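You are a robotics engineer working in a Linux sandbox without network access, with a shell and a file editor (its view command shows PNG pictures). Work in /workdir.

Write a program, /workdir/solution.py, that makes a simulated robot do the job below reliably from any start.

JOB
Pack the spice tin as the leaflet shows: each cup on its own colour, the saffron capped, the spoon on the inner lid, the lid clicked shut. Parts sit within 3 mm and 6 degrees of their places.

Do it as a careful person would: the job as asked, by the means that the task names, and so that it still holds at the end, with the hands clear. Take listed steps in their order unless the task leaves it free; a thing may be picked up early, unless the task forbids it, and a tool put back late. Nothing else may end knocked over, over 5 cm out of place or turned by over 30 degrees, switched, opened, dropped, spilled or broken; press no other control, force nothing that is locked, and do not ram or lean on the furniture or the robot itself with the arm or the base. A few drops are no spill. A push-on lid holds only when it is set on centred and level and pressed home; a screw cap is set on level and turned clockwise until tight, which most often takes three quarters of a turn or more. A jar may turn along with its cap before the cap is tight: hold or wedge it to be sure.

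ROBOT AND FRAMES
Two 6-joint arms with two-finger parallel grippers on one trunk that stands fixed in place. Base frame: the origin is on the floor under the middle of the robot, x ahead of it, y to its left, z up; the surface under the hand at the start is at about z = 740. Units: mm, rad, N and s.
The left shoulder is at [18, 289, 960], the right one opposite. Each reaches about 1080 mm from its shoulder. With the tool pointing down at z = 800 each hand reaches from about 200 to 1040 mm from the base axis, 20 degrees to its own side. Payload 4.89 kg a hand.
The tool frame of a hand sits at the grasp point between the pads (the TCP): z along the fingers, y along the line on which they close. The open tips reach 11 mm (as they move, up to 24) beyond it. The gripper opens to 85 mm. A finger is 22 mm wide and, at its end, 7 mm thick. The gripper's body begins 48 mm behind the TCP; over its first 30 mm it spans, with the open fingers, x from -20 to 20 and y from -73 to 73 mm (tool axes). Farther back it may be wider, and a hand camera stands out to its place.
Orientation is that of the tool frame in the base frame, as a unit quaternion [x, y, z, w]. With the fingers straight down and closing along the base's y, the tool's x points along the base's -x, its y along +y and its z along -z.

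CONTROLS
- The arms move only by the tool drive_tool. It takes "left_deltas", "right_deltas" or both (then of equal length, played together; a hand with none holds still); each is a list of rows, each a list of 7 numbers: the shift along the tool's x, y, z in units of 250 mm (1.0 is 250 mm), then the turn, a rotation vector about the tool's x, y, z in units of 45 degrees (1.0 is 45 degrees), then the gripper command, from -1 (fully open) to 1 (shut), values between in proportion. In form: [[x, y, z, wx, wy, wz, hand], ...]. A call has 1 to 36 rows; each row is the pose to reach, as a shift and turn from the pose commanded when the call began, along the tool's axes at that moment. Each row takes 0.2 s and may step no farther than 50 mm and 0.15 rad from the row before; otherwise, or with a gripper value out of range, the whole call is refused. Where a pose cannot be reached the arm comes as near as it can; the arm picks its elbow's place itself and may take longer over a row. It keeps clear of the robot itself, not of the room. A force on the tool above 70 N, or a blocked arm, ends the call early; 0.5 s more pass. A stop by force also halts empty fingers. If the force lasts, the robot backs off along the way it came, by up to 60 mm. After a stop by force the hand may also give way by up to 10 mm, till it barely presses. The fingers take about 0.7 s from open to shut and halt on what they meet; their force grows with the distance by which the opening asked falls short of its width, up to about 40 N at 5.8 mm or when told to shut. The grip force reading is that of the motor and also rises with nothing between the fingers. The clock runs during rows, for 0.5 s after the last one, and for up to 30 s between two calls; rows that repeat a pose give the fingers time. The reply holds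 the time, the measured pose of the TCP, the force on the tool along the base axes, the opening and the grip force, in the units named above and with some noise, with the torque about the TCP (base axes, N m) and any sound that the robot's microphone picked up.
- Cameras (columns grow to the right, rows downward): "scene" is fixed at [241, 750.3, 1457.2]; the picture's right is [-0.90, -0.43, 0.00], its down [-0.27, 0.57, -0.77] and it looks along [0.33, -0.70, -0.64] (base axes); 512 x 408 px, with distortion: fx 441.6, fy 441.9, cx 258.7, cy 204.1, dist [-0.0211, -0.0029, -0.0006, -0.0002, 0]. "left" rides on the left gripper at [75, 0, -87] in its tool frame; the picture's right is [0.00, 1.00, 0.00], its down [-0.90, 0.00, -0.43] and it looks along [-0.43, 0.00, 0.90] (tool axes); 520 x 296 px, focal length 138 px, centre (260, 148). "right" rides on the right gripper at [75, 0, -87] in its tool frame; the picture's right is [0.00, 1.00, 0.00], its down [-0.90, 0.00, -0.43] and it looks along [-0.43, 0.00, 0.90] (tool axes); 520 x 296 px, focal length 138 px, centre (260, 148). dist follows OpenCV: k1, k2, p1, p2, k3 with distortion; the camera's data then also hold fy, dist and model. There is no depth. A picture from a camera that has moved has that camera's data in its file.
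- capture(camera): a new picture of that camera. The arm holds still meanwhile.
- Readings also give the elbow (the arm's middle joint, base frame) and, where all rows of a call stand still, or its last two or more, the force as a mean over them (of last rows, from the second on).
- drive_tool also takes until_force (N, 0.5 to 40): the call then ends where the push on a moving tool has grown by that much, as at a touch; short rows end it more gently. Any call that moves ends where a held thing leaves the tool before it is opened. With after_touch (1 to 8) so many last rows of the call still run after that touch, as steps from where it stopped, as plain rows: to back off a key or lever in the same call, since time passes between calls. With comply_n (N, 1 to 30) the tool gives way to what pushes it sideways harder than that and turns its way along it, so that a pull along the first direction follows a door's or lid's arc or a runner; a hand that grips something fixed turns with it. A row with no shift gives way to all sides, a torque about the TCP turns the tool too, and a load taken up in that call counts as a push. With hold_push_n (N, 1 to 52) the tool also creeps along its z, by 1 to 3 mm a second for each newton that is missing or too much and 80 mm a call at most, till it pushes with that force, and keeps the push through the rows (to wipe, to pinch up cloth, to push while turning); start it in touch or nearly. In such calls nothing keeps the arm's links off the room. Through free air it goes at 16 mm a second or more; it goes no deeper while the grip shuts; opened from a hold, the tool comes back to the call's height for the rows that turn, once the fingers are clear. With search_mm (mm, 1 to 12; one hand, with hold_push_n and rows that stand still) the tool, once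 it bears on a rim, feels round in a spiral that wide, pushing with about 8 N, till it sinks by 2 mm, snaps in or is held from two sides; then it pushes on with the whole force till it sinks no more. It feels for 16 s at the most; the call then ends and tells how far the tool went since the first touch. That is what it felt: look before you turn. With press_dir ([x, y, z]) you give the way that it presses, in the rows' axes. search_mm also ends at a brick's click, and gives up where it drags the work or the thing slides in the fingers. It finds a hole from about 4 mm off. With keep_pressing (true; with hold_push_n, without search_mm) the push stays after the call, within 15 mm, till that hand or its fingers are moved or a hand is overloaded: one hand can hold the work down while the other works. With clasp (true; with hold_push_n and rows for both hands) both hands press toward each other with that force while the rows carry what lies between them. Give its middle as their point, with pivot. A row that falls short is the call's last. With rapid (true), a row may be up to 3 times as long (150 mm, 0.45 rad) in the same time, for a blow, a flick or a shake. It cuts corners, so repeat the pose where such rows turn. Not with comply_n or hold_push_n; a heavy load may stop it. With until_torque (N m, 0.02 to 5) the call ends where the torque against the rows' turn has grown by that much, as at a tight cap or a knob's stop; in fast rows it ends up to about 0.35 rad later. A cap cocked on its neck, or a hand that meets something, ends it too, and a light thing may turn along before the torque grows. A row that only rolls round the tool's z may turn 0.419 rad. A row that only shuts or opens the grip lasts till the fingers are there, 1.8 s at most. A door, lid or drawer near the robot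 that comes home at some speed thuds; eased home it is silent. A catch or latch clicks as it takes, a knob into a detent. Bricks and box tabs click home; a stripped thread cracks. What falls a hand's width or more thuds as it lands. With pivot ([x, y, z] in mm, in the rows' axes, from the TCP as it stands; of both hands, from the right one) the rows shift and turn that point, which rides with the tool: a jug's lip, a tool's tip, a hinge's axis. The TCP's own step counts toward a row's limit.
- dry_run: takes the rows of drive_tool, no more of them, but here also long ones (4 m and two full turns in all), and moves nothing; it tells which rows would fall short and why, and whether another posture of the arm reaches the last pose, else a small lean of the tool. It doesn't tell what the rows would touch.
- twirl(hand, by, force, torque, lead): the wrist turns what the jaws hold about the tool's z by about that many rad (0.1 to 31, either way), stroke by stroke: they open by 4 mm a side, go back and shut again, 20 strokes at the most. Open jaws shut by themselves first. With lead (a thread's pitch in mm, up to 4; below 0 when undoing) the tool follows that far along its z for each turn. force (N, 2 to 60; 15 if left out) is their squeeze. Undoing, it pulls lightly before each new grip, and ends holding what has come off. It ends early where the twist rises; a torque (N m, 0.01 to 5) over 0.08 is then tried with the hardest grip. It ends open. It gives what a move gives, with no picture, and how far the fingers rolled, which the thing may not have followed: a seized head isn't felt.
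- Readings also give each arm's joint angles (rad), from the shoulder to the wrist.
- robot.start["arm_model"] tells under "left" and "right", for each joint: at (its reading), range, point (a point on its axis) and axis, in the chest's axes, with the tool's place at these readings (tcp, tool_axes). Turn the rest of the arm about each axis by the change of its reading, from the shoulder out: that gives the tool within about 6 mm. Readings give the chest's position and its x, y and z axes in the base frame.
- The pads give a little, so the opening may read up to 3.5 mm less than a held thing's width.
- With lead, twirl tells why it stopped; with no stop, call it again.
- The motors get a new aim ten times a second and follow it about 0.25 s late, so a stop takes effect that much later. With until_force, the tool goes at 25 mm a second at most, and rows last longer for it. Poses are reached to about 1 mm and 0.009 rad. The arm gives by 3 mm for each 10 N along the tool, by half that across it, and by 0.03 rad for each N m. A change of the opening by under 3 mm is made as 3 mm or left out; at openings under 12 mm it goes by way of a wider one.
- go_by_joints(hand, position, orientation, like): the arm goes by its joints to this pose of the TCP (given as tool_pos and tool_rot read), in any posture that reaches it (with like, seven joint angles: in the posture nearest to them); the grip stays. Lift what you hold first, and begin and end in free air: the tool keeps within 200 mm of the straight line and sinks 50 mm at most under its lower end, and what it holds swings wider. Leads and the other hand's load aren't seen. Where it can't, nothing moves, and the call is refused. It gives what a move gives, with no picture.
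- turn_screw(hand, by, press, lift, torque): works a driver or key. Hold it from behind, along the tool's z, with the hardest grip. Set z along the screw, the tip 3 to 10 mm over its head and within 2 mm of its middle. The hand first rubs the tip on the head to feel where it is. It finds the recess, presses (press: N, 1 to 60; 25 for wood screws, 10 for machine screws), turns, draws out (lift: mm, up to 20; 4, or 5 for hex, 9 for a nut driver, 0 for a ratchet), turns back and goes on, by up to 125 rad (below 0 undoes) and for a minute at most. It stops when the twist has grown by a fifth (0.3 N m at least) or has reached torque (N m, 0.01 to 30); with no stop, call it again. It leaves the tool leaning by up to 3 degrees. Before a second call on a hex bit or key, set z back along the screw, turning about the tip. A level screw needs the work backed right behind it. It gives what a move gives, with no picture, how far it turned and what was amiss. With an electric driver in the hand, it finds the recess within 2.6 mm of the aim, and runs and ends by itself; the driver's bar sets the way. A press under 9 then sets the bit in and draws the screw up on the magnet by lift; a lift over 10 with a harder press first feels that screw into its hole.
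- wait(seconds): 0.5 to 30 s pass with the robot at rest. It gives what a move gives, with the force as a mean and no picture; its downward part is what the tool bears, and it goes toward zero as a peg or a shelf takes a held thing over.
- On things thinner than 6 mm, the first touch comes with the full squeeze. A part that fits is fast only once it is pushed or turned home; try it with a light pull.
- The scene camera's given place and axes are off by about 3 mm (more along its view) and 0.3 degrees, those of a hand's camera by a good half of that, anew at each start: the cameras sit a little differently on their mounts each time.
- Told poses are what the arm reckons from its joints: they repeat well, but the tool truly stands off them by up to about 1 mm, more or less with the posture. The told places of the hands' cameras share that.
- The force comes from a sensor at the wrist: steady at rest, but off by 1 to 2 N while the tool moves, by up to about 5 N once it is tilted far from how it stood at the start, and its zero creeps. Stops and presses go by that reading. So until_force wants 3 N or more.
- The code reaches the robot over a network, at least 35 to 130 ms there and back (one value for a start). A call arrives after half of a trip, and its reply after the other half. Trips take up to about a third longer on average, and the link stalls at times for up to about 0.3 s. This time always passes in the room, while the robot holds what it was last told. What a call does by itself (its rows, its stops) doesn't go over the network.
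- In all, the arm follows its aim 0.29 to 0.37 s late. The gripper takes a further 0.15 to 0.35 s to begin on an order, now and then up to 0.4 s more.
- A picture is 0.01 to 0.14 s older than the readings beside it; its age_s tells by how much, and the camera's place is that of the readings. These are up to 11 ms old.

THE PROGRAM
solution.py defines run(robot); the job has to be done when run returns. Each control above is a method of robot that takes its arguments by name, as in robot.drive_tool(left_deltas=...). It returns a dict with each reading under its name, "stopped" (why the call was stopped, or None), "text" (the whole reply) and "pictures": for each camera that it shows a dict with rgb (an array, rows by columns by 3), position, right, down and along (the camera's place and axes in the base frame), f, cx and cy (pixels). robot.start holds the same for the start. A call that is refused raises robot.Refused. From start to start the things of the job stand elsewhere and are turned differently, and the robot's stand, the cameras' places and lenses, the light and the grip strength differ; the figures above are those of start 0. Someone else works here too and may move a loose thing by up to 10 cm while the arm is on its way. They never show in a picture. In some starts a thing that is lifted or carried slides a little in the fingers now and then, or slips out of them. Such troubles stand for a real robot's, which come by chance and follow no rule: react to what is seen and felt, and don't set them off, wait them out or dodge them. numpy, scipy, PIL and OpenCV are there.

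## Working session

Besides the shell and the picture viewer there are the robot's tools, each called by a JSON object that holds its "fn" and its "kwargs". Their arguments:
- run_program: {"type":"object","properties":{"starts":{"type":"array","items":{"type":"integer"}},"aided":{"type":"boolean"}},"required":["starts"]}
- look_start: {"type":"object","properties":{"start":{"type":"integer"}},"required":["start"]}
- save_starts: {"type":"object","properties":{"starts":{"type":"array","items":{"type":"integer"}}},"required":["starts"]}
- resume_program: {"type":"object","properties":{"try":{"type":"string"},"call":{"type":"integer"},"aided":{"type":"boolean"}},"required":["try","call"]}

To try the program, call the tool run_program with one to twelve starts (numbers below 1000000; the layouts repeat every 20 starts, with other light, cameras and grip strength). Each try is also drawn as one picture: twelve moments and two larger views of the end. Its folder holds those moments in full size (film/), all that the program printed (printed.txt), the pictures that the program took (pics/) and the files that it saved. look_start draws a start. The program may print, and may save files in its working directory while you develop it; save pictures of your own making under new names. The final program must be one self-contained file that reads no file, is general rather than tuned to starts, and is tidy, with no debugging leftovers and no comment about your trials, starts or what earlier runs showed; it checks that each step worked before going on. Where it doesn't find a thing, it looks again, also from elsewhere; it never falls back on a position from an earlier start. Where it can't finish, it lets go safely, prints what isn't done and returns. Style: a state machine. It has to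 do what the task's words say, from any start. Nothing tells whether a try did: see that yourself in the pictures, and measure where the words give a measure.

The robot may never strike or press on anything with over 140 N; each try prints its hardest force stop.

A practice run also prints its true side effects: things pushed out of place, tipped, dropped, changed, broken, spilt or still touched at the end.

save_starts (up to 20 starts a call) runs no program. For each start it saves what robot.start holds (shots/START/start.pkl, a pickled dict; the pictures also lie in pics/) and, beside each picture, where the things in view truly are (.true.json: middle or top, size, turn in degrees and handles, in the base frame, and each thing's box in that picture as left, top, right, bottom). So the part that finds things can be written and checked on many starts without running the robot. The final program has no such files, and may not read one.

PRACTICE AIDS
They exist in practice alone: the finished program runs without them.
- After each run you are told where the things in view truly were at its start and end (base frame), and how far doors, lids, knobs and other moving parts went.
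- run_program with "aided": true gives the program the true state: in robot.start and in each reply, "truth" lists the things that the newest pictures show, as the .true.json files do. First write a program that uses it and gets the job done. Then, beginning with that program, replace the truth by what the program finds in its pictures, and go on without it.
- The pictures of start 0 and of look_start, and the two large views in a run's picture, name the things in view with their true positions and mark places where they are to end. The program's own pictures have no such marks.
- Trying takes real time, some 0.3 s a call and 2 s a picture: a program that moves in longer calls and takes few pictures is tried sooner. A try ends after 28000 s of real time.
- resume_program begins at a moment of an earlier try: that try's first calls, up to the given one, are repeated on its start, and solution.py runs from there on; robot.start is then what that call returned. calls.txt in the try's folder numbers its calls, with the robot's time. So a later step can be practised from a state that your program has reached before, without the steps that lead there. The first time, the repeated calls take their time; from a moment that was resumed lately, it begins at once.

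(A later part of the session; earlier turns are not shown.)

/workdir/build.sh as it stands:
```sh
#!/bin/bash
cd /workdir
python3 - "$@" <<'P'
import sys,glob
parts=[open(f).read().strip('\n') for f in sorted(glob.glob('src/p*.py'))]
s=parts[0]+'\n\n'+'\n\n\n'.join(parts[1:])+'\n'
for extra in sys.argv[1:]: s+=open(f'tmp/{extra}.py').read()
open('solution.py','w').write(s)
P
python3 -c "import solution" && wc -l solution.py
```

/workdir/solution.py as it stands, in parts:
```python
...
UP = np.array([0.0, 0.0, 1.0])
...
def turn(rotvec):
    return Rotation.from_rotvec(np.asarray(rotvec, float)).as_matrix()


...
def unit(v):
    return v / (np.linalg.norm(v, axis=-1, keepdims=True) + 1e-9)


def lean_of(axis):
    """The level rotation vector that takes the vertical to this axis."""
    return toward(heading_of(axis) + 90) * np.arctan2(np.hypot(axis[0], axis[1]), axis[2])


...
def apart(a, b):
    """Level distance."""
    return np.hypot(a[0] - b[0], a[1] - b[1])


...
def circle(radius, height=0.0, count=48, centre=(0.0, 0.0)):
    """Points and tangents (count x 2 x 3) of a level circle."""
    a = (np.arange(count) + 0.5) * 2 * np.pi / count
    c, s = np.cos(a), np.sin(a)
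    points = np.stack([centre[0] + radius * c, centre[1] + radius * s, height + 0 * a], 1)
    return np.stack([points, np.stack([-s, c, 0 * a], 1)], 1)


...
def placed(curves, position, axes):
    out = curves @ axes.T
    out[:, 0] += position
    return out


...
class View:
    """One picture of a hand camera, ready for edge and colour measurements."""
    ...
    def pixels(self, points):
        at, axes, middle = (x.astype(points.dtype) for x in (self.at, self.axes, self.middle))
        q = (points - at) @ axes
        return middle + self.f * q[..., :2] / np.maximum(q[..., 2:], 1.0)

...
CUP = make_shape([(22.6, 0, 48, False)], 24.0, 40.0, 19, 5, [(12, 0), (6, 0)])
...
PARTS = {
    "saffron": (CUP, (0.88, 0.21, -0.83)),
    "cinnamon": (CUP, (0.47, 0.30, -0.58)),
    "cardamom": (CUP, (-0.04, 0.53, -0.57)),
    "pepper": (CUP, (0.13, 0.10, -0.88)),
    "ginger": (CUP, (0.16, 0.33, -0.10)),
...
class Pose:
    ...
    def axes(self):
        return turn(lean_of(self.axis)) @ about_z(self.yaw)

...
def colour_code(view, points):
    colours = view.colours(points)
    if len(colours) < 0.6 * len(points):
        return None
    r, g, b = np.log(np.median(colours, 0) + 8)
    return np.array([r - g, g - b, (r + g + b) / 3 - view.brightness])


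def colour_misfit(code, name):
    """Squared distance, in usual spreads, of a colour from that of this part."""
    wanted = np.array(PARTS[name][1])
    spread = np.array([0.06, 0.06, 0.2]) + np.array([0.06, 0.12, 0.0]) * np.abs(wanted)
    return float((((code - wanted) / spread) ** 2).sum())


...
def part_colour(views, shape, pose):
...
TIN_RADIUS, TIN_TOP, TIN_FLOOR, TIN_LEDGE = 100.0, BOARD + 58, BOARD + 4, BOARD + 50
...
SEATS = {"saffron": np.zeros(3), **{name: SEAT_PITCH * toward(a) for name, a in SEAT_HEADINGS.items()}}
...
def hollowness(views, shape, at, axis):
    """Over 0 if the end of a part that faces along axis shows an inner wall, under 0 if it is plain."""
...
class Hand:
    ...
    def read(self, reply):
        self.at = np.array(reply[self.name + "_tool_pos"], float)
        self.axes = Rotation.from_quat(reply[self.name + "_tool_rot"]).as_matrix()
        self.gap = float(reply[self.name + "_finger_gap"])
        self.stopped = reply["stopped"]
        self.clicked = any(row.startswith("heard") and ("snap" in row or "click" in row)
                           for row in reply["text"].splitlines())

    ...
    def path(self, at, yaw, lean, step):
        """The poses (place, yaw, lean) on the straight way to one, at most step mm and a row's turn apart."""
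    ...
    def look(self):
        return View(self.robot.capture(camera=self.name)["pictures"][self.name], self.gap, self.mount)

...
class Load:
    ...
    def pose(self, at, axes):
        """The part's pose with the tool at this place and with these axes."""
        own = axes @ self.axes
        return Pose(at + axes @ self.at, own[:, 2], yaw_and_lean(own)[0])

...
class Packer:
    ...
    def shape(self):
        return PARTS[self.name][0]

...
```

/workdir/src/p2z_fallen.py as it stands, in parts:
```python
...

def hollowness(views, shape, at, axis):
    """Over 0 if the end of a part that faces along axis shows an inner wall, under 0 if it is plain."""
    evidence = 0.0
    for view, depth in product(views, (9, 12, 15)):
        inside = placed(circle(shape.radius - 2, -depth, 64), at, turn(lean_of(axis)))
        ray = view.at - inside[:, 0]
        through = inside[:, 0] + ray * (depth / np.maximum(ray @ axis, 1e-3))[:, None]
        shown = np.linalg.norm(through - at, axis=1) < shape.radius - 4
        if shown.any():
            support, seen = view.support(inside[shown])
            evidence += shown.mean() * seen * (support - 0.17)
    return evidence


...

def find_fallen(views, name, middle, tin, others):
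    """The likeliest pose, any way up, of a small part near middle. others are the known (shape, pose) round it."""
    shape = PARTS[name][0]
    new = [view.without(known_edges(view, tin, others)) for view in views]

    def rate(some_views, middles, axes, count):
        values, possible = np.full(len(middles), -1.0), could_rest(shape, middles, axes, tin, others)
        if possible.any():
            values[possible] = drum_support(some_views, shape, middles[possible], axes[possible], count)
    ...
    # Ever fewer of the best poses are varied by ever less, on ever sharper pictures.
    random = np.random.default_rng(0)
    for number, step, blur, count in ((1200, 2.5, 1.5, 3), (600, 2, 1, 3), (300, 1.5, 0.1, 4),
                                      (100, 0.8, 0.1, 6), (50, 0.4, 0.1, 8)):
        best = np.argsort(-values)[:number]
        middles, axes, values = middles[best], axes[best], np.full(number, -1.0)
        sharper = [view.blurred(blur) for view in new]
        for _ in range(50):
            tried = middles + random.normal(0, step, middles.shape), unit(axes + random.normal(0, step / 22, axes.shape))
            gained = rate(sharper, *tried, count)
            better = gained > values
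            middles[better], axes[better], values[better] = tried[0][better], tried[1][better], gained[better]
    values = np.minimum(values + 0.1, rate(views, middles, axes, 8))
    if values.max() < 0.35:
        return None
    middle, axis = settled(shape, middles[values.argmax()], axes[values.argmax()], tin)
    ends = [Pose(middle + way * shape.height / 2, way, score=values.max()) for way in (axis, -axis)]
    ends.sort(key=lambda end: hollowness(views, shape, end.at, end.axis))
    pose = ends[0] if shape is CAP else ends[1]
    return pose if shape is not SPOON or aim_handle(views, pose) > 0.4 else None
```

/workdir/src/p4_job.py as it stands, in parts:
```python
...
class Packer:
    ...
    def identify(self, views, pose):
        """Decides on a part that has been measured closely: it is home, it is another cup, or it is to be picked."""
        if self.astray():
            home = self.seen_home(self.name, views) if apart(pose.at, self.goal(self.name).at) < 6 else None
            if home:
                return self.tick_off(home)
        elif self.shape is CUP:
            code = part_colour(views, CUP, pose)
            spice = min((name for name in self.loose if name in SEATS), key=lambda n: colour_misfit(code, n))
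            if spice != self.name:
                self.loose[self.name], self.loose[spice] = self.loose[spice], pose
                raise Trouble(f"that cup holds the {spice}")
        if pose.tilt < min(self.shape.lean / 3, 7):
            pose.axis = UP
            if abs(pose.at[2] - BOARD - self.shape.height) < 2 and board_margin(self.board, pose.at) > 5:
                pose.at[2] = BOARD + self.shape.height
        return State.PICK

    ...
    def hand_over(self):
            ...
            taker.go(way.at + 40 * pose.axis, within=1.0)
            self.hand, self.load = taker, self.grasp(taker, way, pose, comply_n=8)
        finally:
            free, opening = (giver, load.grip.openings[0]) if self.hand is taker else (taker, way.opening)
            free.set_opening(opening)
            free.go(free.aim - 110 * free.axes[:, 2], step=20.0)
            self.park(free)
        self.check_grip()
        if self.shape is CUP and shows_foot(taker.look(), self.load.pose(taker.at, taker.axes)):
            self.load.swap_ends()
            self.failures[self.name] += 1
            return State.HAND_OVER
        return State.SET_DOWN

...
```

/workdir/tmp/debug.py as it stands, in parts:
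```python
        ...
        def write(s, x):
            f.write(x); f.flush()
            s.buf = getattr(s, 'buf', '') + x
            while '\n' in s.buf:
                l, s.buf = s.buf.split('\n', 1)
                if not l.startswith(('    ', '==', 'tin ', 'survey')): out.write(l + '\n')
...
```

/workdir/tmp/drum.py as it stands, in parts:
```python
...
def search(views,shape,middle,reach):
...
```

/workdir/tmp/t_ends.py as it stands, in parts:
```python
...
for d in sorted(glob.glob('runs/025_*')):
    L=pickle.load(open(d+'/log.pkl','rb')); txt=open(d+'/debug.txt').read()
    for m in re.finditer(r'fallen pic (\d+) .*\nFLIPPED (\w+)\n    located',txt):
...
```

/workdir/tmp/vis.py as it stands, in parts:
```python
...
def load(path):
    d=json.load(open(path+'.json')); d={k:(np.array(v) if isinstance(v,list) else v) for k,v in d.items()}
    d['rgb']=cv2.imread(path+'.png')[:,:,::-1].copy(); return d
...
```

View /workdir/tmp/ends.png

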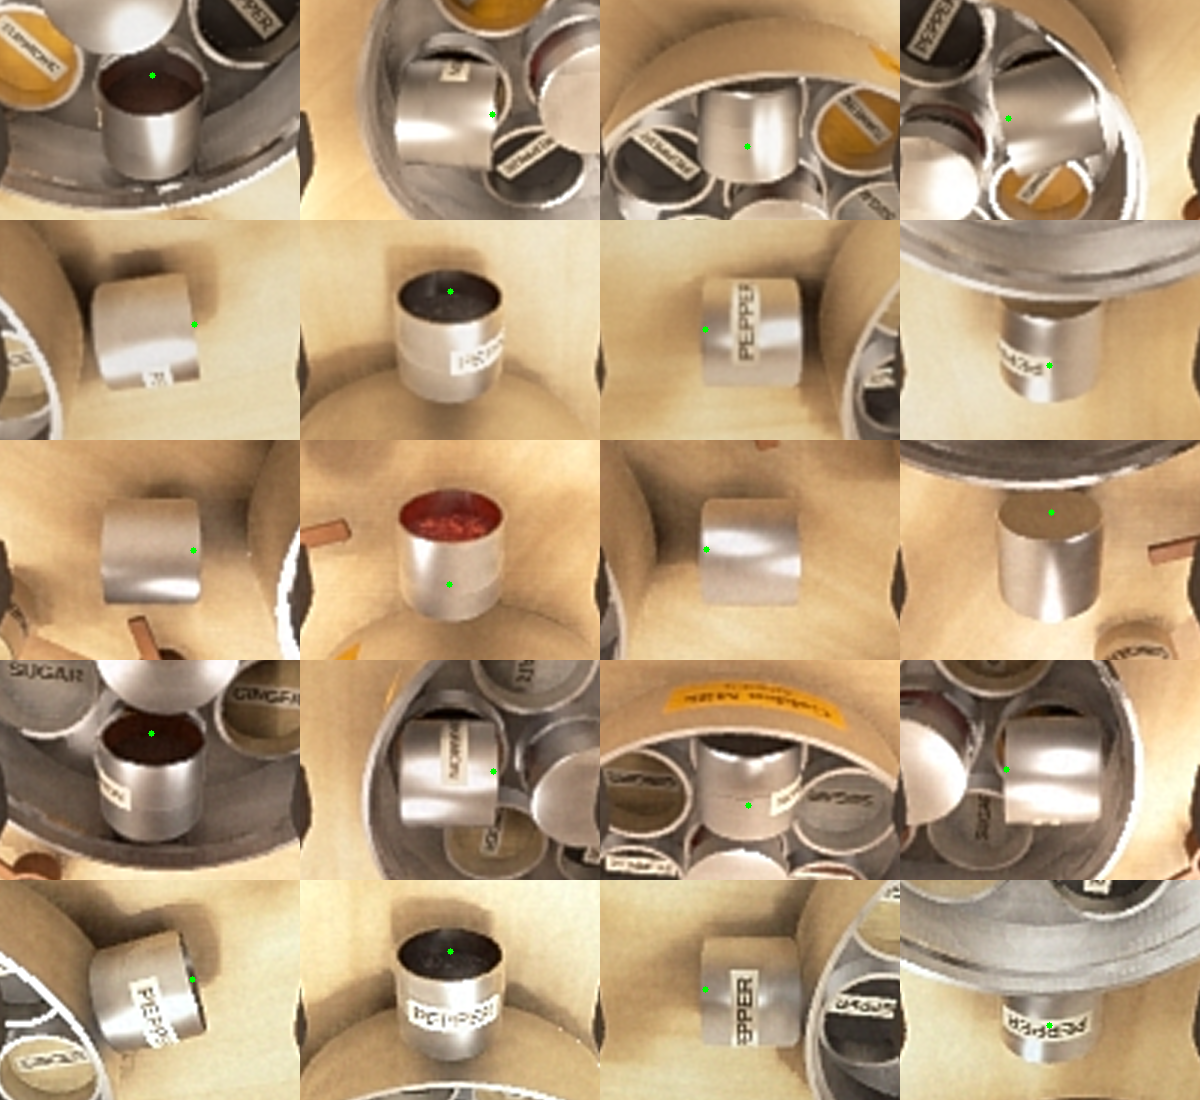

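```bash
cd /workdir && cat > tmp/t_ends2.py <<'E'
import sys,pickle,glob,re,numpy as np,cv2
sys.path.insert(0,'.')
from solution import *
cases=[]
for d in sorted(glob.glob('runs/0*')):
    try: txt=open(d+'/debug.txt').read()
    except OSError: continue
    ms=list(re.finditer(r'fallen pic (\d+) .*TRUE \[(.*?)\] tilt (\d+).*\n(?:FLIPPED \w+\n)?    located',txt))
    ms=[m for m in ms if int(m[3])>35]
    if not ms: continue
    try: L=pickle.load(open(d+'/log.pkl','rb'))
    except Exception: continue
    for m in ms:
        i=int(m[1]); 
        if i+4>len(L): continue
        ls=L[i:i+4]; name=ls[0]['name']
        if name not in SEATS or any(l['state']!='locate' for l in ls): continue
        r=re.match(r'.*located \[(.*?)\] tilt ([\d.]+)',txt[m.end()-11:m.end()+100]); at=np.array(r[1].split(),float)
        mid=re.search(r'array\(\[(.*?)\]\)',m[0]); 
        if not mid: continue
        mid=np.array([float(x) for x in mid[1].split(',')]); 
        if np.linalg.norm(mid-np.array(m[2].split(),float))>8: continue
        cases.append(dict(d=d,name=name,mid=mid,axis=unit(at-mid),tilt=int(m[3]),tin=ls[-1]['tin'],loose=ls[-1]['loose'],packed=ls[-1]['packed'],ls=[dict(pic=l['pic'],gap=l['gap'],mount=l['mount']) for l in ls]))
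    del L
print(len(cases),[(c['d'][5:],c['name'],c['tilt']) for c in cases])
pickle.dump(cases,open('tmp/ends.pkl','wb'))
tiles=[]
for k,c in enumerate(cases):
    views=[View(l['pic'],l['gap'],l['mount']) for l in c['ls']]; mid=c['mid']; row=[]
    for w in (c['axis'],-c['axis']):
        v=max(views,key=lambda v:unit(v.at-mid)@w)
        uv=v.pixels(mid[None])[0]; im=v.rgb.astype(np.uint8); M=np.array([[2,0,60-2*uv[0]],[0,2,60-2*uv[1]]],float)
        row.append(cv2.warpAffine(im,M,(120,120),flags=cv2.INTER_CUBIC))
    t=np.hstack(row+[np.zeros((120,12,3),np.uint8)]); cv2.putText(t,'%d %s'%(k,c['name'][:4]),(2,14),0,0.5,(0,0,255),2); tiles.append(t)
while len(tiles)%5: tiles.append(0*tiles[0])
cv2.imwrite('tmp/ends2.png',np.vstack([np.hstack(tiles[i:i+5]) for i in range(0,len(tiles),5)])[...,::-1])
E
python3 tmp/t_ends2.py
```

```text
20 [('018_start61', 'pepper', 90), ('018_start61', 'pepper', 180), ('018_start61', 'sugar', 90), ('018_start72', 'saffron', 90), ('018_start72', 'saffron', 180), ('018_start72', 'cinnamon', 73), ('018_start72', 'cinnamon', 180), ('018_start72', 'pepper', 36), ('018_start72', 'sugar', 90), ('018_start72', 'sugar', 180), ('021_start104', 'ginger', 90), ('021_start104', 'ginger', 90), ('025_start101', 'cinnamon', 82), ('025_start101', 'pepper', 90), ('025_start113', 'saffron', 90), ('025_start113', 'cinnamon', 89), ('025_start113', 'pepper', 90), ('025_start122', 'saffron', 90), ('025_start122', 'cinnamon', 90), ('025_start122', 'pepper', 90)]
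```

View /workdir/tmp/ends2.png

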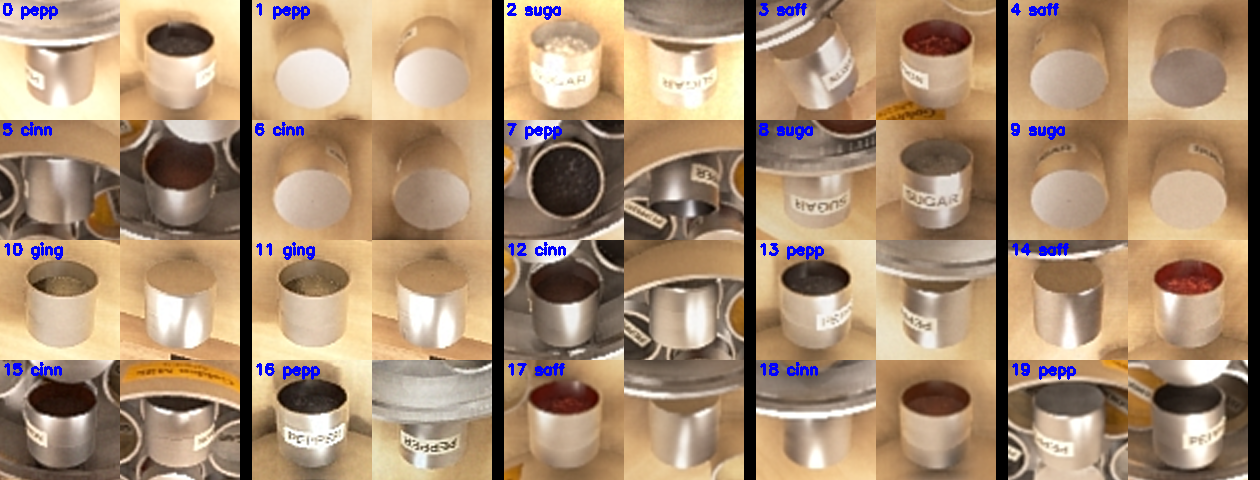

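```bash
cd /workdir && cat > tmp/t_ends3.py <<'E'
import sys,pickle,numpy as np
sys.path.insert(0,'.')
from solution import *
np.set_printoptions(precision=2,suppress=True,linewidth=200)
cases=pickle.load(open('tmp/ends.pkl','rb'))
lab={0:-1,2:1,3:-1,5:-1,7:1,8:-1,10:1,11:1,12:1,13:1,14:-1,15:1,16:1,17:1,18:-1,19:-1}
def behind_wall(view,points,tin):
    rise=np.clip((TIN_TOP-points[:,2])/(view.at[2]-points[:,2]),0,1)
    at_rim=points+(view.at-points)*rise[:,None]
    a,b=apart(points.T,tin.at),apart(at_rim.T,tin.at)
    return (np.minimum(a,b)<TIN_RADIUS+4)&(np.maximum(a,b)>TIN_RADIUS-7)
def hol(views,shape,at,axis,tin):
    evidence=0.0
    for view,depth in product(views,(9,12,15)):
        inside=placed(circle(shape.radius-2,-depth,64),at,turn(lean_of(axis)))
        ray=view.at-inside[:,0]
        through=inside[:,0]+ray*(depth/np.maximum(ray@axis,1e-3))[:,None]
        shown=(np.linalg.norm(through-at,axis=1)<shape.radius-4)&~behind_wall(view,through,tin)
        if shown.any():
            support,seen=view.support(inside[shown]); evidence+=shown.mean()*seen*(support-0.17)
    return evidence
def col(views,end,tin):
    v=max(views,key=lambda v:unit(v.at-end.at)@end.axis)
    if unit(v.at-end.at)@end.axis<0.25: return None
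    p=placed(np.concatenate([circle(r,0,16) for r in (6,11,16)]),end.at,end.axes)[:,0]
    p=p[~behind_wall(v,p,tin)]
    return colour_code(v,p) if len(p)>10 else None
for k,c in enumerate(cases):
    views=[View(l['pic'],l['gap'],l['mount']) for l in c['ls']]
    ax=c['axis']*lab.get(k,-np.sign(c['axis'][2])); tin=Pose(c['tin'][0],UP,c['tin'][1])
    ends=[Pose(c['mid']+20*w,w) for w in (ax,-ax)]
    h0=[hollowness(views,CUP,e.at,e.axis) for e in ends]; h1=[hol(views,CUP,e.at,e.axis,tin) for e in ends]
    cs=[col(views,e,tin) for e in ends]
    print(k,c['name'],c['tilt'],'old',np.array(h0),'X'*(h0[0]<h0[1]),'new',np.array(h1),'X'*(h1[0]<h1[1]),'col',*cs,[None if x is None else round(colour_misfit(x,c['name'])) for x in cs])
E
python3 tmp/t_ends3.py
```

```text
Traceback (most recent call last):
  File "/workdir/tmp/t_ends3.py", line 34, in <module>
    print(k,c['name'],c['tilt'],'old',np.array(h0),'X'*(h0[0]<h0[1]),'new',np.array(h1),'X'*(h1[0]<h1[1]),'col',*cs,[None if x is None else round(colour_misfit(x,c['name'])) for x in cs])
                                                   ~~~^^~~~~~~~~~~~~
TypeError: can't multiply sequence by non-int of type 'numpy.bool'
```

```bash
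cd /workdir && sed -i "s/'X'\*(h0\[0\]<h0\[1\])/'X'*int(h0[0]<h0[1])/; s/'X'\*(h1\[0\]<h1\[1\])/'X'*int(h1[0]<h1[1])/" tmp/t_ends3.py && python3 tmp/t_ends3.py
```

```text
0 pepper 90 old [0.18 0.31] X new [0.18 0.  ]  col [ 0.23  0.14 -1.28] None [7, None]
1 pepper 180 old [ 0.   -0.79]  new [ 0.   -0.79]  col None [0.09 0.09 0.18] [None, 28]
2 sugar 90 old [0.27 0.27] X new [0.27 0.  ]  col [ 0.14  0.17 -0.34] None [4, None]
3 saffron 90 old [-0.05  0.05] X new [-0.05 -0.09]  col [ 0.86  0.23 -1.26] [ 0.26  0.31 -0.37] [5, 36]
4 saffron 180 old [ 0.   -1.01]  new [ 0.   -1.01]  col None [ 0.16  0.12 -0.17] [None, 53]
5 cinnamon 73 old [0.06 0.08] X new [0.06 0.  ]  col [ 0.41  0.25 -1.19] None [10, None]
6 cinnamon 180 old [ 0.   -0.98]  new [ 0.   -0.98]  col None [ 0.16  0.16 -0.11] [None, 20]
7 pepper 36 old [0.45 0.  ]  new [0.45 0.  ]  col [ 0.22  0.12 -1.33] None [7, None]
8 sugar 90 old [-0.1   0.14] X new [-0.1  0. ] X col [ 0.2   0.22 -0.74] None [18, None]
9 sugar 180 old [ 0.   -0.98]  new [ 0.   -0.98]  col None [0.13 0.15 0.11] [None, 1]
10 ginger 90 old [ 0.04 -0.1 ]  new [ 0.04 -0.1 ]  col [ 0.2   0.32 -0.56] [ 0.25  0.37 -0.39] [6, 4]
11 ginger 90 old [-0.04 -0.12]  new [-0.04 -0.12]  col [ 0.2   0.34 -0.59] [ 0.26  0.37 -0.4 ] [6, 4]
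12 cinnamon 82 old [0.04 0.53] X new [0.04 0.01]  col [ 0.35  0.24 -1.37] None [18, None]
13 pepper 90 old [-0.07  0.38] X new [-0.07 -0.  ] X col [ 0.2   0.14 -1.27] None [5, None]
14 saffron 90 old [ 0.12 -0.21]  new [ 0.12 -0.21]  col [ 0.84  0.24 -1.12] [ 0.27  0.37 -0.47] [2, 36]
15 cinnamon 89 old [-0.17  0.63] X new [-0.17  0.05] X col [ 0.63  0.5  -1.95] None [55, None]
16 pepper 90 old [-0.17 -0.16] X new [-0.17  0.  ] X col [ 0.16  0.13 -1.42] None [8, None]
17 saffron 90 old [-0.06  0.4 ] X new [-0.06 -0.01] X col [ 0.81  0.24 -1.34] None [7, None]
18 cinnamon 90 old [0.06 0.04]  new [0.06 0.  ]  col [ 0.5   0.39 -1.17] None [10, None]
19 pepper 90 old [-0.08 -0.14]  new [-0.08 -0.14]  col [ 0.18  0.16 -1.43] [ 0.11  0.11 -0.77] [9, 0]
```

```bash
cd /workdir && python3 - <<'E'
p='src/p2z_fallen.py'; s=open(p).read()
a=s.index('def hollowness'); b=s.index('def find_fallen(views')
s=s[:a]+'''def behind_wall(view, points, tin):
    """Which of the points the tin's wall hides."""
    share = (TIN_TOP - points[:, 2]) / (view.at[2] - points[:, 2])
    outs = [apart(p.T, tin.at) for p in (points, points + (view.at - points) * share[:, None])]
    return (share > 0) & (np.min(outs, 0) < TIN_RADIUS + 4) & (np.max(outs, 0) > TIN_RADIUS - 7)


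def hollowness(views, shape, end, tin):
    """Over 0 if this end of a part shows an inner wall, under 0 if it is plain."""
    evidence = 0.0
    for view, depth in product(views, (9, 12, 15)):
        inside = placed(circle(shape.radius - 2, -depth, 64), end.at, end.axes)
        ray = view.at - inside[:, 0]
        through = inside[:, 0] + ray * (depth / np.maximum(ray @ end.axis, 1e-3))[:, None]
        shown = (np.linalg.norm(through - end.at, axis=1) < shape.radius - 4) & ~behind_wall(view, through, tin)
        if shown.any():
            support, seen = view.support(inside[shown])
            evidence += shown.mean() * seen * (support - 0.17)
    return evidence


def darkness(views, name, end, tin):
    """Over 0 if this end of a cup is as dark as its spice, under 0 if it is as bright as steel."""
    view = max(views, key=lambda view: unit(view.at - end.at) @ end.axis)
    points = placed(CUP.patch, end.at, end.axes)[:, 0]
    points = points[~behind_wall(view, points, tin)]
    code = colour_code(view, points) if len(points) > 5 and unit(view.at - end.at) @ end.axis > 0.25 else None
    shade = 0.3 * (1 - end.axis[2])
    return 0.0 if code is None else PARTS[name][1][2] / 2 - shade - code[2]


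def shows_foot(view, pose, tin):
    """Whether what is taken for the top of a cup is its plain steel foot."""
    code = colour_code(view, placed(CUP.patch, pose.at, pose.axes)[:, 0])
    return code is not None and colour_misfit(code, "cap") < 8 and hollowness([view], CUP, pose, tin) < -0.08


'''+s[b:]
s=s.replace('''    ends.sort(key=lambda end: hollowness(views, shape, end.at, end.axis))
''','''    ends.sort(key=lambda end: hollowness(views, shape, end, tin) + (shape is CUP) * darkness(views, name, end, tin))
''')
open(p,'w').write(s)
p='src/p4_job.py'; s=open(p).read()
s=s.replace("shows_foot(taker.look(), self.load.pose(taker.at, taker.axes))","shows_foot(taker.look(), self.load.pose(taker.at, taker.axes), self.tin)")
open(p,'w').write(s)
E
./build.sh; cat > tmp/t_ends4.py <<'E'
import sys,pickle,glob,re,numpy as np
sys.path.insert(0,'.')
from solution import *
np.set_printoptions(precision=2,suppress=True,linewidth=200)
cases=pickle.load(open('tmp/ends.pkl','rb'))
lab={0:-1,2:1,3:-1,5:-1,7:1,8:-1,10:1,11:1,12:1,13:1,14:-1,15:1,16:1,17:1,18:-1,19:-1}
def ev(views,name,mid,ax,tin):
    ends=[Pose(mid+20*w,w) for w in (ax,-ax)]
    return np.array([hollowness(views,CUP,e,tin)+darkness(views,name,e,tin) for e in ends])
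for k,c in enumerate(cases):
    views=[View(l['pic'],l['gap'],l['mount']) for l in c['ls']]
    ax=c['axis']*lab.get(k,-np.sign(c['axis'][2])); tin=Pose(c['tin'][0],UP,c['tin'][1])
    h=ev(views,c['name'],c['mid'],ax,tin); print(k,c['name'],c['tilt'],h,'X'*int(h[0]<h[1]))
# upright and leaning cups
res={}
for d in sorted(glob.glob('runs/02[135]_*'))[::2]:
    L=pickle.load(open(d+'/log.pkl','rb'))
    for i,l in enumerate(L):
        if l['state']=='pick' and l['name'] in SEATS and L[i-1]['state']=='locate':
            at,ax,_=l['loose'][l['name']]
            if ax[2]<0.85: continue
            views=[View(m['pic'],m['gap'],m['mount']) for m in L[i-3:i]]
            h=ev(views,l['name'],at-20*ax,ax,Pose(l['tin'][0],UP,l['tin'][1])); res.setdefault(l['name'],[]).append(h[0]-h[1])
for n,v in res.items(): print(n,np.sort(v))
E
python3 tmp/t_ends4.py
```

```text
1773 solution.py
0 pepper 90 [0.75 0.  ] 
1 pepper 180 [ 0.   -1.41] 
2 sugar 90 [0.33 0.  ] 
3 saffron 90 [ 0.49 -0.43] 
4 saffron 180 [ 0.   -1.25] 
5 cinnamon 73 [0.74 0.  ] 
6 cinnamon 180 [ 0.   -1.17] 
7 pepper 36 [1.27 0.  ] 
8 sugar 90 [0.33 0.  ] 
9 sugar 180 [ 0.   -1.09] 
10 ginger 90 [ 0.25 -0.06] 
11 ginger 90 [ 0.2  -0.08] 
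12 cinnamon 82 [0.86 0.01] 
13 pepper 90 [ 0.45 -0.  ] 
14 saffron 90 [ 0.54 -0.46] 
15 cinnamon 89 [1.23 0.05] 
16 pepper 90 [0.52 0.  ] 
17 saffron 90 [ 0.55 -0.01] 
18 cinnamon 90 [0.67 0.  ] 
19 pepper 90 [ 0.61 -0.09] 
saffron [0.88 1.05 1.19 1.24 1.26 1.26 1.36 1.37 1.38 1.4  1.58 1.62 1.64 1.72 1.77 1.81 1.83]
cinnamon [0.7  0.94 1.05 1.22 1.35 1.38 1.44 1.47 1.49 1.51 1.53 1.55 1.55 1.56 1.75 1.93]
cardamom [0.47 0.55 0.73 0.86 0.87 0.9  1.   1.05 1.05 1.23 1.27 1.3  1.47 1.48]
pepper [1.3  1.37 1.47 1.48 1.6  1.65 1.69 1.73 1.77 1.82 1.82 1.88 1.89 1.91 2.   2.11]
ginger [0.05 0.44 0.55 0.64 0.68 0.7  0.7  0.73 0.81 0.82 0.89 0.89 0.99 1.04 1.12]
turmeric [0.83 1.14 1.17 1.18 1.2  1.21 1.25 1.35 1.43 1.45 1.46 1.48 1.59 1.63 1.69 1.89]
sugar [0.17 0.18 0.43 0.46 0.46 0.48 0.51 0.55 0.6  0.76 0.8  0.82 0.85 0.87]
```

```bash
cd /workdir && sed -i 's/    shade = 0.3 \* (1 - end.axis\[2\])/    shade = 0.3 - 0.6 * end.axis[2]/' src/p2z_fallen.py && ./build.sh && python3 tmp/t_ends4.py | cut -c1-80; awk 'length>120{print FILENAME": "FNR": "length}' solution.py; python3 -m pyflakes solution.py 2>&1 | head
```

```text
1773 solution.py
0 pepper 90 [0.75 0.  ] 
1 pepper 180 [ 0.   -1.11] 
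2 sugar 90 [0.33 0.  ] 
3 saffron 90 [ 0.49 -0.43] 
4 saffron 180 [ 0.   -0.95] 
5 cinnamon 73 [0.82 0.  ] 
6 cinnamon 180 [ 0.   -0.87] 
7 pepper 36 [1.51 0.  ] 
8 sugar 90 [0.33 0.  ] 
9 sugar 180 [ 0.   -0.79] 
10 ginger 90 [ 0.25 -0.06] 
11 ginger 90 [ 0.2  -0.08] 
12 cinnamon 82 [0.89 0.01] 
13 pepper 90 [ 0.45 -0.  ] 
14 saffron 90 [ 0.54 -0.46] 
15 cinnamon 89 [1.25 0.05] 
16 pepper 90 [0.52 0.  ] 
17 saffron 90 [ 0.55 -0.01] 
18 cinnamon 90 [0.67 0.  ] 
19 pepper 90 [ 0.6  -0.08] 
saffron [1.18 1.35 1.49 1.52 1.56 1.56 1.66 1.67 1.67 1.7  1.86 1.9  1.92 2.02 2
cinnamon [1.   1.24 1.35 1.52 1.65 1.68 1.74 1.75 1.79 1.81 1.83 1.83 1.85 1.86 
cardamom [0.77 0.85 1.03 1.16 1.17 1.2  1.3  1.33 1.35 1.53 1.57 1.6  1.77 1.78]
pepper [1.6  1.67 1.77 1.78 1.9  1.95 1.97 2.03 2.07 2.12 2.12 2.17 2.19 2.21 2.
ginger [0.35 0.74 0.85 0.94 0.98 1.   1.   1.03 1.11 1.12 1.17 1.19 1.29 1.34 1.
turmeric [1.13 1.44 1.47 1.48 1.5  1.5  1.55 1.63 1.73 1.73 1.76 1.78 1.89 1.91 
sugar [0.47 0.48 0.73 0.76 0.76 0.78 0.81 0.85 0.9  1.06 1.1  1.12 1.15 1.17]
solution.py: 813: 121
python3.13: No module named pyflakes
```

```bash
cd /workdir && python3 - <<'E'
p='src/p2z_fallen.py'; s=open(p).read()
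old='''            tried = middles + random.normal(0, step, middles.shape), unit(axes + random.normal(0, step / 22, axes.shape))
'''
new='''            shifts, swings = random.normal(0, step, (2, number, 3))
            tried = middles + shifts, unit(axes + swings / 22)
'''
assert old in s; s=s.replace(old,new)
open(p,'w').write(s)
E
./build.sh; python3 - <<'E'
import ast,re
src=open('/workdir/solution.py').read(); t=ast.parse(src)
names=set()
for n in ast.walk(t):
    if isinstance(n,(ast.FunctionDef,ast.ClassDef)): names.add(n.name)
    if isinstance(n,ast.Assign):
        for x in n.targets:
            for y in ast.walk(x):
                if isinstance(y,ast.Name): names.add(y.id)
                if isinstance(y,ast.Attribute): names.add(y.attr)
    if isinstance(n,(ast.Import,ast.ImportFrom)):
        for a in n.names: names.add(a.asname or a.name)
print([n for n in names if len(re.findall(r'\b%s\b'%re.escape(n),src))<2])
# unused locals / args
for f in ast.walk(t):
    if isinstance(f,ast.FunctionDef):
        st={x.id for x in ast.walk(f) if isinstance(x,ast.Name) and isinstance(x.ctx,ast.Store)}|{a.arg for a in f.args.args}
        ld={x.id for x in ast.walk(f) if isinstance(x,ast.Name) and isinstance(x.ctx,ast.Load)}
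        u=st-ld-{'_','self'}
        if u: print(f.name,u)
E
```

```text
1774 solution.py
['survey', 'recover', 'finish', 'pick', 'find_tin', 'choose', 'set_down', 'verify', 'carry', 'hand_over', 'locate']
```

```bash
cd /workdir && python3 - <<'E'
p='src/p4_job.py'; s=open(p).read()
old='''        elif self.shape is CUP:
            code = part_colour(views, CUP, pose)
'''
new='''        elif self.shape is CUP and (code := part_colour(views, CUP, pose)) is not None:
'''
assert old in s; s=s.replace(old,new)
open(p,'w').write(s)
E
./build.sh; awk 'length>120{print FILENAME": "FNR": "length}' solution.py; grep -n "open(\|pickle\|truth" solution.py; cp solution.py tmp/solution_v1.py
```

```text
1773 solution.py
```

{"fn": "run_program", "kwargs": {"starts": [200,201,202,203,204,205,206,207,208,209]}}

```text
start 200: the program ran to its end; ended at 812 s after 456 calls; force stops 0; side effects: none; picture: runs/026_start200/film.png
truly, at the start (base frame, mm): turmeric cup middle [482.0, -313.0, 766.0], turned -79.0 degrees; ginger cup middle [535.0, 274.0, 770.0], turned -98.0 degrees; pepper cup middle [519.0, -396.0, 770.0], turned 22.0 degrees; cardamom cup middle [560.0, 355.0, 770.0], turned -89.0 degrees; cinnamon cup middle [639.0, -415.0, 766.0], turned 12.0 degrees; sugar cup middle [835.0, 158.0, 770.0], turned 69.0 degrees; saffron cup middle [486.0, 383.0, 766.0], turned -1.0 degrees; flat inner lid middle [745.0, -265.0, 758.0], turned -90.0 degrees; spice spoon middle [527.0, -56.0, 760.0], turned 31.0 degrees; small cup lid middle [511.0, 28.0, 756.0], turned -109.0 degrees; spice tin lid middle [741.0, 349.0, 779.0], turned -67.0 degrees; spice tin middle [690.0, 10.0, 779.0], turned -90.0 degrees; spice board middle [685.0, 10.0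, 745.0], turned -90.0 degrees
truly, at the end (base frame, mm): spice tin lid middle [690.0, 10.0, 825.0], turned -67.0 degrees
The tin is packed and shut.

start 201: the program ran to its end; ended at 771 s after 427 calls; force stops 0; side effects: none; picture: runs/026_start201/film.png
truly, at the start (base frame, mm): turmeric cup middle [529.0, -397.0, 770.0], turned 140.0 degrees; ginger cup middle [537.0, 155.0, 770.0], turned -27.0 degrees; pepper cup middle [590.0, -156.0, 770.0], turned -133.0 degrees; cardamom cup middle [574.0, 396.0, 770.0], turned -176.0 degrees; cinnamon cup middle [534.0, -279.0, 770.0], turned 171.0 degrees; sugar cup middle [629.0, 161.0, 770.0], turned -7.0 degrees; saffron cup middle [482.0, 378.0, 766.0], turned 24.0 degrees; flat inner lid middle [747.0, -345.0, 758.0], turned 163.0 degrees; spice spoon middle [519.0, -2.0, 760.0], turned 104.0 degrees; small cup lid middle [820.0, -110.0, 756.0], turned 90.0 degrees; spice tin lid middle [782.0, 389.0, 778.0], turned 120.0 degrees; spice tin middle [690.0, 10.0, 779.0], turned -90.0 degrees; spice board middle [685.0, 10.0, 745.0], turned -90.0 degrees
truly, at the end (base frame, mm): spice tin lid middle [690.0, 11.0, 825.0], turned 141.0 degrees
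The tin is packed and shut.

start 202: the program ran to its end; ended at 777 s after 447 calls; force stops 0; side effects: none; picture: runs/026_start202/film.png
truly, at the start (base frame, mm): turmeric cup middle [536.0, -174.0, 770.0], turned 104.0 degrees; ginger cup middle [530.0, 150.0, 770.0], turned -108.0 degrees; pepper cup middle [502.0, -74.0, 770.0], turned -26.0 degrees; cardamom cup middle [525.0, 410.0, 770.0], turned -171.0 degrees; cinnamon cup middle [541.0, -274.0, 770.0], turned -51.0 degrees; sugar cup middle [820.0, 180.0, 770.0], turned -83.0 degrees; saffron cup middle [526.0, 272.0, 770.0], turned -94.0 degrees; flat inner lid middle [748.0, -287.0, 758.0], turned -58.0 degrees; spice spoon middle [540.0, 10.0, 760.0], turned -171.0 degrees; small cup lid middle [820.0, -60.0, 756.0], turned 90.0 degrees; spice tin lid middle [777.0, 438.0, 779.0], turned 54.0 degrees; spice tin middle [690.0, 60.0, 779.0], turned -90.0 degrees; spice board middle [685.0, 60.0, 745.0], turned -90.0 degrees
truly, at the end (base frame, mm): spice tin lid middle [690.0, 60.0, 825.0], turned 72.0 degrees
lid: the left hand was stopped: stopped in row 5 (left hand): the held thing left the tool; the commanded pose is now the measured one
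The tin is packed and shut.

start 203: the program ran to its end; ended at 795 s after 460 calls; force stops 0; side effects: none; picture: runs/026_start203/film.png
truly, at the start (base frame, mm): turmeric cup middle [481.0, -168.0, 765.0], turned -8.0 degrees; ginger cup middle [534.0, 87.0, 770.0], turned 1.0 degrees; pepper cup middle [560.0, -205.0, 770.0], turned -92.0 degrees; cardamom cup middle [543.0, 322.0, 770.0], turned -123.0 degrees; cinnamon cup middle [486.0, -325.0, 766.0], turned -71.0 degrees; sugar cup middle [820.0, 80.0, 770.0], turned -83.0 degrees; saffron cup middle [513.0, 178.0, 770.0], turned 40.0 degrees; flat inner lid middle [714.0, -323.0, 758.0], turned -170.0 degrees; spice spoon middle [689.0, 127.0, 760.0], turned -161.0 degrees; small cup lid middle [820.0, -160.0, 756.0], turned 90.0 degrees; spice tin lid middle [770.0, 340.0, 779.0], turned -40.0 degrees; spice tin middle [690.0, -40.0, 779.0], turned -90.0 degrees; spice board middle [685.0, -40.0, 745.0], turned -90.0 degrees
truly, at the end (base frame, mm): spice tin lid middle [690.0, -40.0, 825.0], turned -40.0 degrees
The tin is packed and shut.

start 204: the program ran to its end; ended at 773 s after 430 calls; force stops 0; side effects: none; picture: runs/026_start204/film.png
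truly, at the start (base frame, mm): turmeric cup middle [380.0, -194.0, 770.0], turned -24.0 degrees; ginger cup middle [401.0, 463.0, 770.0], turned -143.0 degrees; pepper cup middle [354.0, 17.0, 770.0], turned -106.0 degrees; cardamom cup middle [359.0, 373.0, 770.0], turned -147.0 degrees; cinnamon cup middle [477.0, -230.0, 770.0], turned 44.0 degrees; sugar cup middle [670.0, 180.0, 770.0], turned -83.0 degrees; saffron cup middle [334.0, 95.0, 766.0], turned -33.0 degrees; flat inner lid middle [631.0, -276.0, 758.0], turned 95.0 degrees; spice spoon middle [375.0, -44.0, 760.0], turned 177.0 degrees; small cup lid middle [670.0, -60.0, 756.0], turned 90.0 degrees; spice tin lid middle [593.0, 412.0, 779.0], turned 35.0 degrees; spice tin middle [540.0, 60.0, 779.0], turned -90.0 degrees; spice board middle [535.0, 60.0, 745.0], turned -90.0 degrees; spice tin leaflet middle [863.0, 98.0, 873.0], turned -94.0 degrees
truly, at the end (base frame, mm): spice tin lid middle [540.0, 60.0, 825.0], turned 37.0 degrees; wiper cage middle [570.0, -750.0, 775.0], turned -90.0 degrees
The tin is packed and shut.

start 205: the program ran to its end; ended at 745 s after 439 calls; force stops 0; side effects: none; picture: runs/026_start205/film.png
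truly, at the start (base frame, mm): turmeric cup middle [571.0, -444.0, 770.0], turned 13.0 degrees; ginger cup middle [537.0, 100.0, 770.0], turned 144.0 degrees; pepper cup middle [483.0, -250.0, 766.0], turned -151.0 degrees; cardamom cup middle [510.0, 226.0, 770.0], turned -17.0 degrees; cinnamon cup middle [569.0, -305.0, 770.0], turned 100.0 degrees; sugar cup middle [544.0, 21.0, 770.0], turned -10.0 degrees; saffron cup middle [558.0, 385.0, 766.0], turned 53.0 degrees; flat inner lid middle [749.0, -331.0, 758.0], turned 81.0 degrees; spice spoon middle [526.0, -66.0, 760.0], turned -141.0 degrees; small cup lid middle [820.0, -160.0, 756.0], turned 90.0 degrees; spice tin lid middle [754.0, 273.0, 779.0], turned 76.0 degrees; spice tin middle [690.0, -40.0, 779.0], turned -90.0 degrees; spice board middle [685.0, -40.0, 745.0], turned -90.0 degrees
truly, at the end (base frame, mm): spice tin lid middle [689.0, -38.0, 825.0], turned 77.0 degrees
The tin is packed and shut.

start 206: the program ran to its end; ended at 718 s after 429 calls; force stops 0; side effects: none; picture: runs/026_start206/film.png
truly, at the start (base frame, mm): turmeric cup middle [515.0, -151.0, 770.0], turned -17.0 degrees; ginger cup middle [505.0, 18.0, 770.0], turned 174.0 degrees; pepper cup middle [482.0, -47.0, 766.0], turned -85.0 degrees; cardamom cup middle [535.0, 298.0, 770.0], turned -17.0 degrees; cinnamon cup middle [506.0, -291.0, 770.0], turned -13.0 degrees; sugar cup middle [820.0, 230.0, 770.0], turned -83.0 degrees; saffron cup middle [533.0, 385.0, 770.0], turned -60.0 degrees; flat inner lid middle [728.0, -183.0, 758.0], turned 170.0 degrees; spice spoon middle [517.0, 214.0, 760.0], turned 119.0 degrees; small cup lid middle [820.0, -10.0, 756.0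], turned 90.0 degrees; spice tin lid middle [729.0, 424.0, 779.0], turned -97.0 degrees; spice tin middle [690.0, 110.0, 779.0], turned -90.0 degrees; spice board middle [685.0, 110.0, 745.0], turned -90.0 degrees
truly, at the end (base frame, mm): spice tin lid middle [690.0, 111.0, 825.0], turned -95.0 degrees; wiper cage middle [720.0, -700.0, 775.0], turned -90.0 degrees
The tin is packed and shut.

start 207: the program ran to its end; ended at 784 s after 437 calls; force stops 0; side effects: none; picture: runs/026_start207/film.png
truly, at the start (base frame, mm): turmeric cup middle [437.0, -28.0, 770.0], turned -141.0 degrees; ginger cup middle [474.0, 134.0, 770.0], turned -95.0 degrees; pepper cup middle [387.0, -241.0, 766.0], turned 161.0 degrees; cardamom cup middle [386.0, 134.0, 766.0], turned -107.0 degrees; cinnamon cup middle [429.0, -338.0, 770.0], turned -86.0 degrees; sugar cup middle [720.0, 80.0, 770.0], turned -83.0 degrees; saffron cup middle [458.0, 339.0, 770.0], turned 123.0 degrees; flat inner lid middle [665.0, -343.0, 758.0], turned 3.0 degrees; spice spoon middle [426.0, 59.0, 760.0], turned -26.0 degrees; small cup lid middle [720.0, -160.0, 756.0], turned 90.0 degrees; spice tin lid middle [640.0, 245.0, 779.0], turned 90.0 degrees; spice tin middle [590.0, -40.0, 779.0], turned -90.0 degrees; spice board middle [585.0, -40.0, 745.0], turned -90.0 degrees; spice tin leaflet middle [910.0, 64.0, 873.0], turned -90.0 degrees
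truly, at the end (base frame, mm): spice tin lid middle [590.0, -40.0, 825.0], turned 89.0 degrees
The tin is packed and shut.

start 208: the program ran to its end; ended at 1113 s after 614 calls; force stops 0; side effects: none; picture: runs/026_start208/film.png
truly, at the start (base frame, mm): turmeric cup middle [440.0, -339.0, 767.0], turned 82.0 degrees; ginger cup middle [471.0, 103.0, 770.0], turned 66.0 degrees; pepper cup middle [458.0, -256.0, 770.0], turned -1.0 degrees; cardamom cup middle [451.0, 259.0, 770.0], turned 37.0 degrees; cinnamon cup middle [431.0, -481.0, 765.0], turned 17.0 degrees; sugar cup middle [770.0, 30.0, 770.0], turned -83.0 degrees; saffron cup middle [438.0, -91.0, 767.0], turned 56.0 degrees; flat inner lid middle [710.0, -425.0, 758.0], turned 69.0 degrees; spice spoon middle [453.0, 10.0, 760.0], turned 140.0 degrees; small cup lid middle [770.0, -210.0, 756.0], turned 90.0 degrees; spice tin lid middle [712.0, 214.0, 779.0], turned 166.0 degrees; spice tin middle [640.0, -90.0, 779.0], turned -90.0 degrees; spice board middle [635.0, -90.0, 745.0], turned -90.0 degrees
truly, at the end (base frame, mm): spice tin lid middle [641.0, -89.0, 825.0], turned 163.0 degrees
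cap: it does not click shut
cap: it does not click shut
sugar: the left hand was stopped: stopped in row 5 (left hand): the held thing left the tool; the commanded pose is now the measured one
inner lid: the right hand was stopped: stopped in row 5 (right hand): the held thing left the tool; the commanded pose is now the measured one
The tin is packed and shut.

start 209: the program ran to its end; ended at 778 s after 445 calls; force stops 0; side effects: none; picture: runs/026_start209/film.png
truly, at the start (base frame, mm): turmeric cup middle [372.0, -81.0, 770.0], turned -98.0 degrees; ginger cup middle [368.0, 279.0, 770.0], turned -129.0 degrees; pepper cup middle [354.0, 0.0, 770.0], turned -111.0 degrees; cardamom cup middle [369.0, 530.0, 768.0], turned -117.0 degrees; cinnamon cup middle [392.0, -253.0, 770.0], turned 32.0 degrees; sugar cup middle [670.0, 230.0, 770.0], turned -83.0 degrees; saffron cup middle [423.0, 441.0, 770.0], turned -15.0 degrees; flat inner lid middle [602.0, -241.0, 758.0], turned -149.0 degrees; spice spoon middle [399.0, 139.0, 760.0], turned -99.0 degrees; small cup lid middle [670.0, -10.0, 756.0], turned 90.0 degrees; spice tin lid middle [597.0, 438.0, 779.0], turned 73.0 degrees; spice tin middle [540.0, 110.0, 779.0], turned -90.0 degrees; spice board middle [535.0, 110.0, 745.0], turned -90.0 degrees; spice tin leaflet middle [879.0, 192.0, 873.0], turned -87.0 degrees
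truly, at the end (base frame, mm): spice tin lid middle [540.0, 110.0, 825.0], turned 76.0 degrees; wiper cage middle [570.0, -700.0, 775.0], turned -90.0 degrees; juice cup middle [515.0, -830.0, 780.0], turned -90.0 degrees
sugar: it has been moved
The tin is packed and shut.
```

```bash
cd /workdir && ls runs/026_start208 runs/026_start208/pics | head -30; ls runs/026_start208/pics | wc -l; sed -n 60,175p runs/026_start208/calls.txt | cut -c1-200
```

```text
runs/026_start208:
calls.txt
film
film.png
pics
printed.txt
solution.py

runs/026_start208/pics:
000_left.json
000_left.png
000_right.json
000_right.png
000_scene.json
000_scene.png
003_left.json
003_left.png
006_left.json
006_left.png
008_left.json
008_left.png
011_left.json
011_left.png
013_left.json
013_left.png
019_right.json
019_right.png
021_right.json
021_right.png
024_right.json
344
60 111.3 s capture
61 112.4 s drive_tool
62 115.3 s drive_tool
63 116.6 s drive_tool
64 117.7 s drive_tool
65 118.9 s drive_tool
66 122.0 s drive_tool
67 123.3 s drive_tool
68 124.6 s drive_tool
69 126.2 s drive_tool
70 129.5 s drive_tool
71 129.5 s capture
72 133.5 s drive_tool
73 133.6 s capture
74 137.5 s drive_tool
75 137.6 s capture
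76 139.4 s drive_tool
77 140.5 s drive_tool
78 140.6 s capture
79 144.5 s drive_tool
80 144.6 s capture
81 148.5 s drive_tool
82 148.6 s capture
83 153.0 s drive_tool
84 153.1 s capture
85 157.0 s drive_tool
86 158.1 s drive_tool
87 160.1 s drive_tool
88 160.2 s capture
89 161.5 s drive_tool
90 162.6 s drive_tool
91 164.4 s drive_tool
92 166.5 s drive_tool
93 166.6 s capture
94 167.8 s drive_tool
95 169.7 s drive_tool
96 170.8 s drive_tool
97 171.9 s drive_tool
98 173.0 s drive_tool
99 175.6 s drive_tool
100 177.9 s drive_tool
101 180.2 s drive_tool
102 182.6 s drive_tool
103 184.9 s drive_tool
104 185.8 s drive_tool
105 187.5 s drive_tool
106 188.7 s drive_tool
107 189.8 s drive_tool
108 191.4 s drive_tool
109 193.5 s drive_tool
110 194.6 s drive_tool
111 201.0 s drive_tool
112 202.3 s drive_tool
113 203.6 s drive_tool
114 204.9 s drive_tool
115 208.2 s drive_tool
116 208.3 s capture
117 212.3 s drive_tool
118 212.4 s capture
119 216.3 s drive_tool
120 216.4 s capture
121 218.8 s drive_tool
122 219.9 s drive_tool
123 220.0 s capture
124 223.4 s drive_tool
125 223.4 s capture
126 226.9 s drive_tool
127 227.0 s capture
128 230.3 s drive_tool
129 230.4 s capture
130 242.8 s drive_tool
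131 242.9 s capture
132 246.8 s drive_tool
133 248.0 s drive_tool
134 249.9 s drive_tool
135 250.0 s capture
136 251.8 s drive_tool
137 253.9 s drive_tool
138 254.0 s capture
139 255.2 s drive_tool
140 257.1 s drive_tool
141 258.2 s drive_tool
142 259.4 s drive_tool
143 260.5 s drive_tool
144 263.0 s drive_tool
145 265.3 s drive_tool
146 267.7 s drive_tool
147 270.0 s drive_tool
148 272.3 s drive_tool
149 273.2 s drive_tool
150 274.9 s drive_tool
151 276.1 s drive_tool
152 277.2 s drive_tool
153 278.8 s drive_tool
154 281.0 s drive_tool
155 282.1 s drive_tool
156 288.5 s drive_tool
157 289.8 s drive_tool
158 291.1 s drive_tool
159 292.6 s drive_tool
160 295.9 s drive_tool
161 296.0 s capture
162 300.0 s drive_tool
163 300.0 s capture
164 304.0 s drive_tool
165 304.1 s capture
166 306.5 s drive_tool
167 307.6 s drive_tool
168 307.7 s capture
169 311.1 s drive_tool
170 311.2 s capture
171 314.6 s drive_tool
172 314.6 s capture
173 318.0 s drive_tool
174 318.1 s capture
175 329.9 s drive_tool
```

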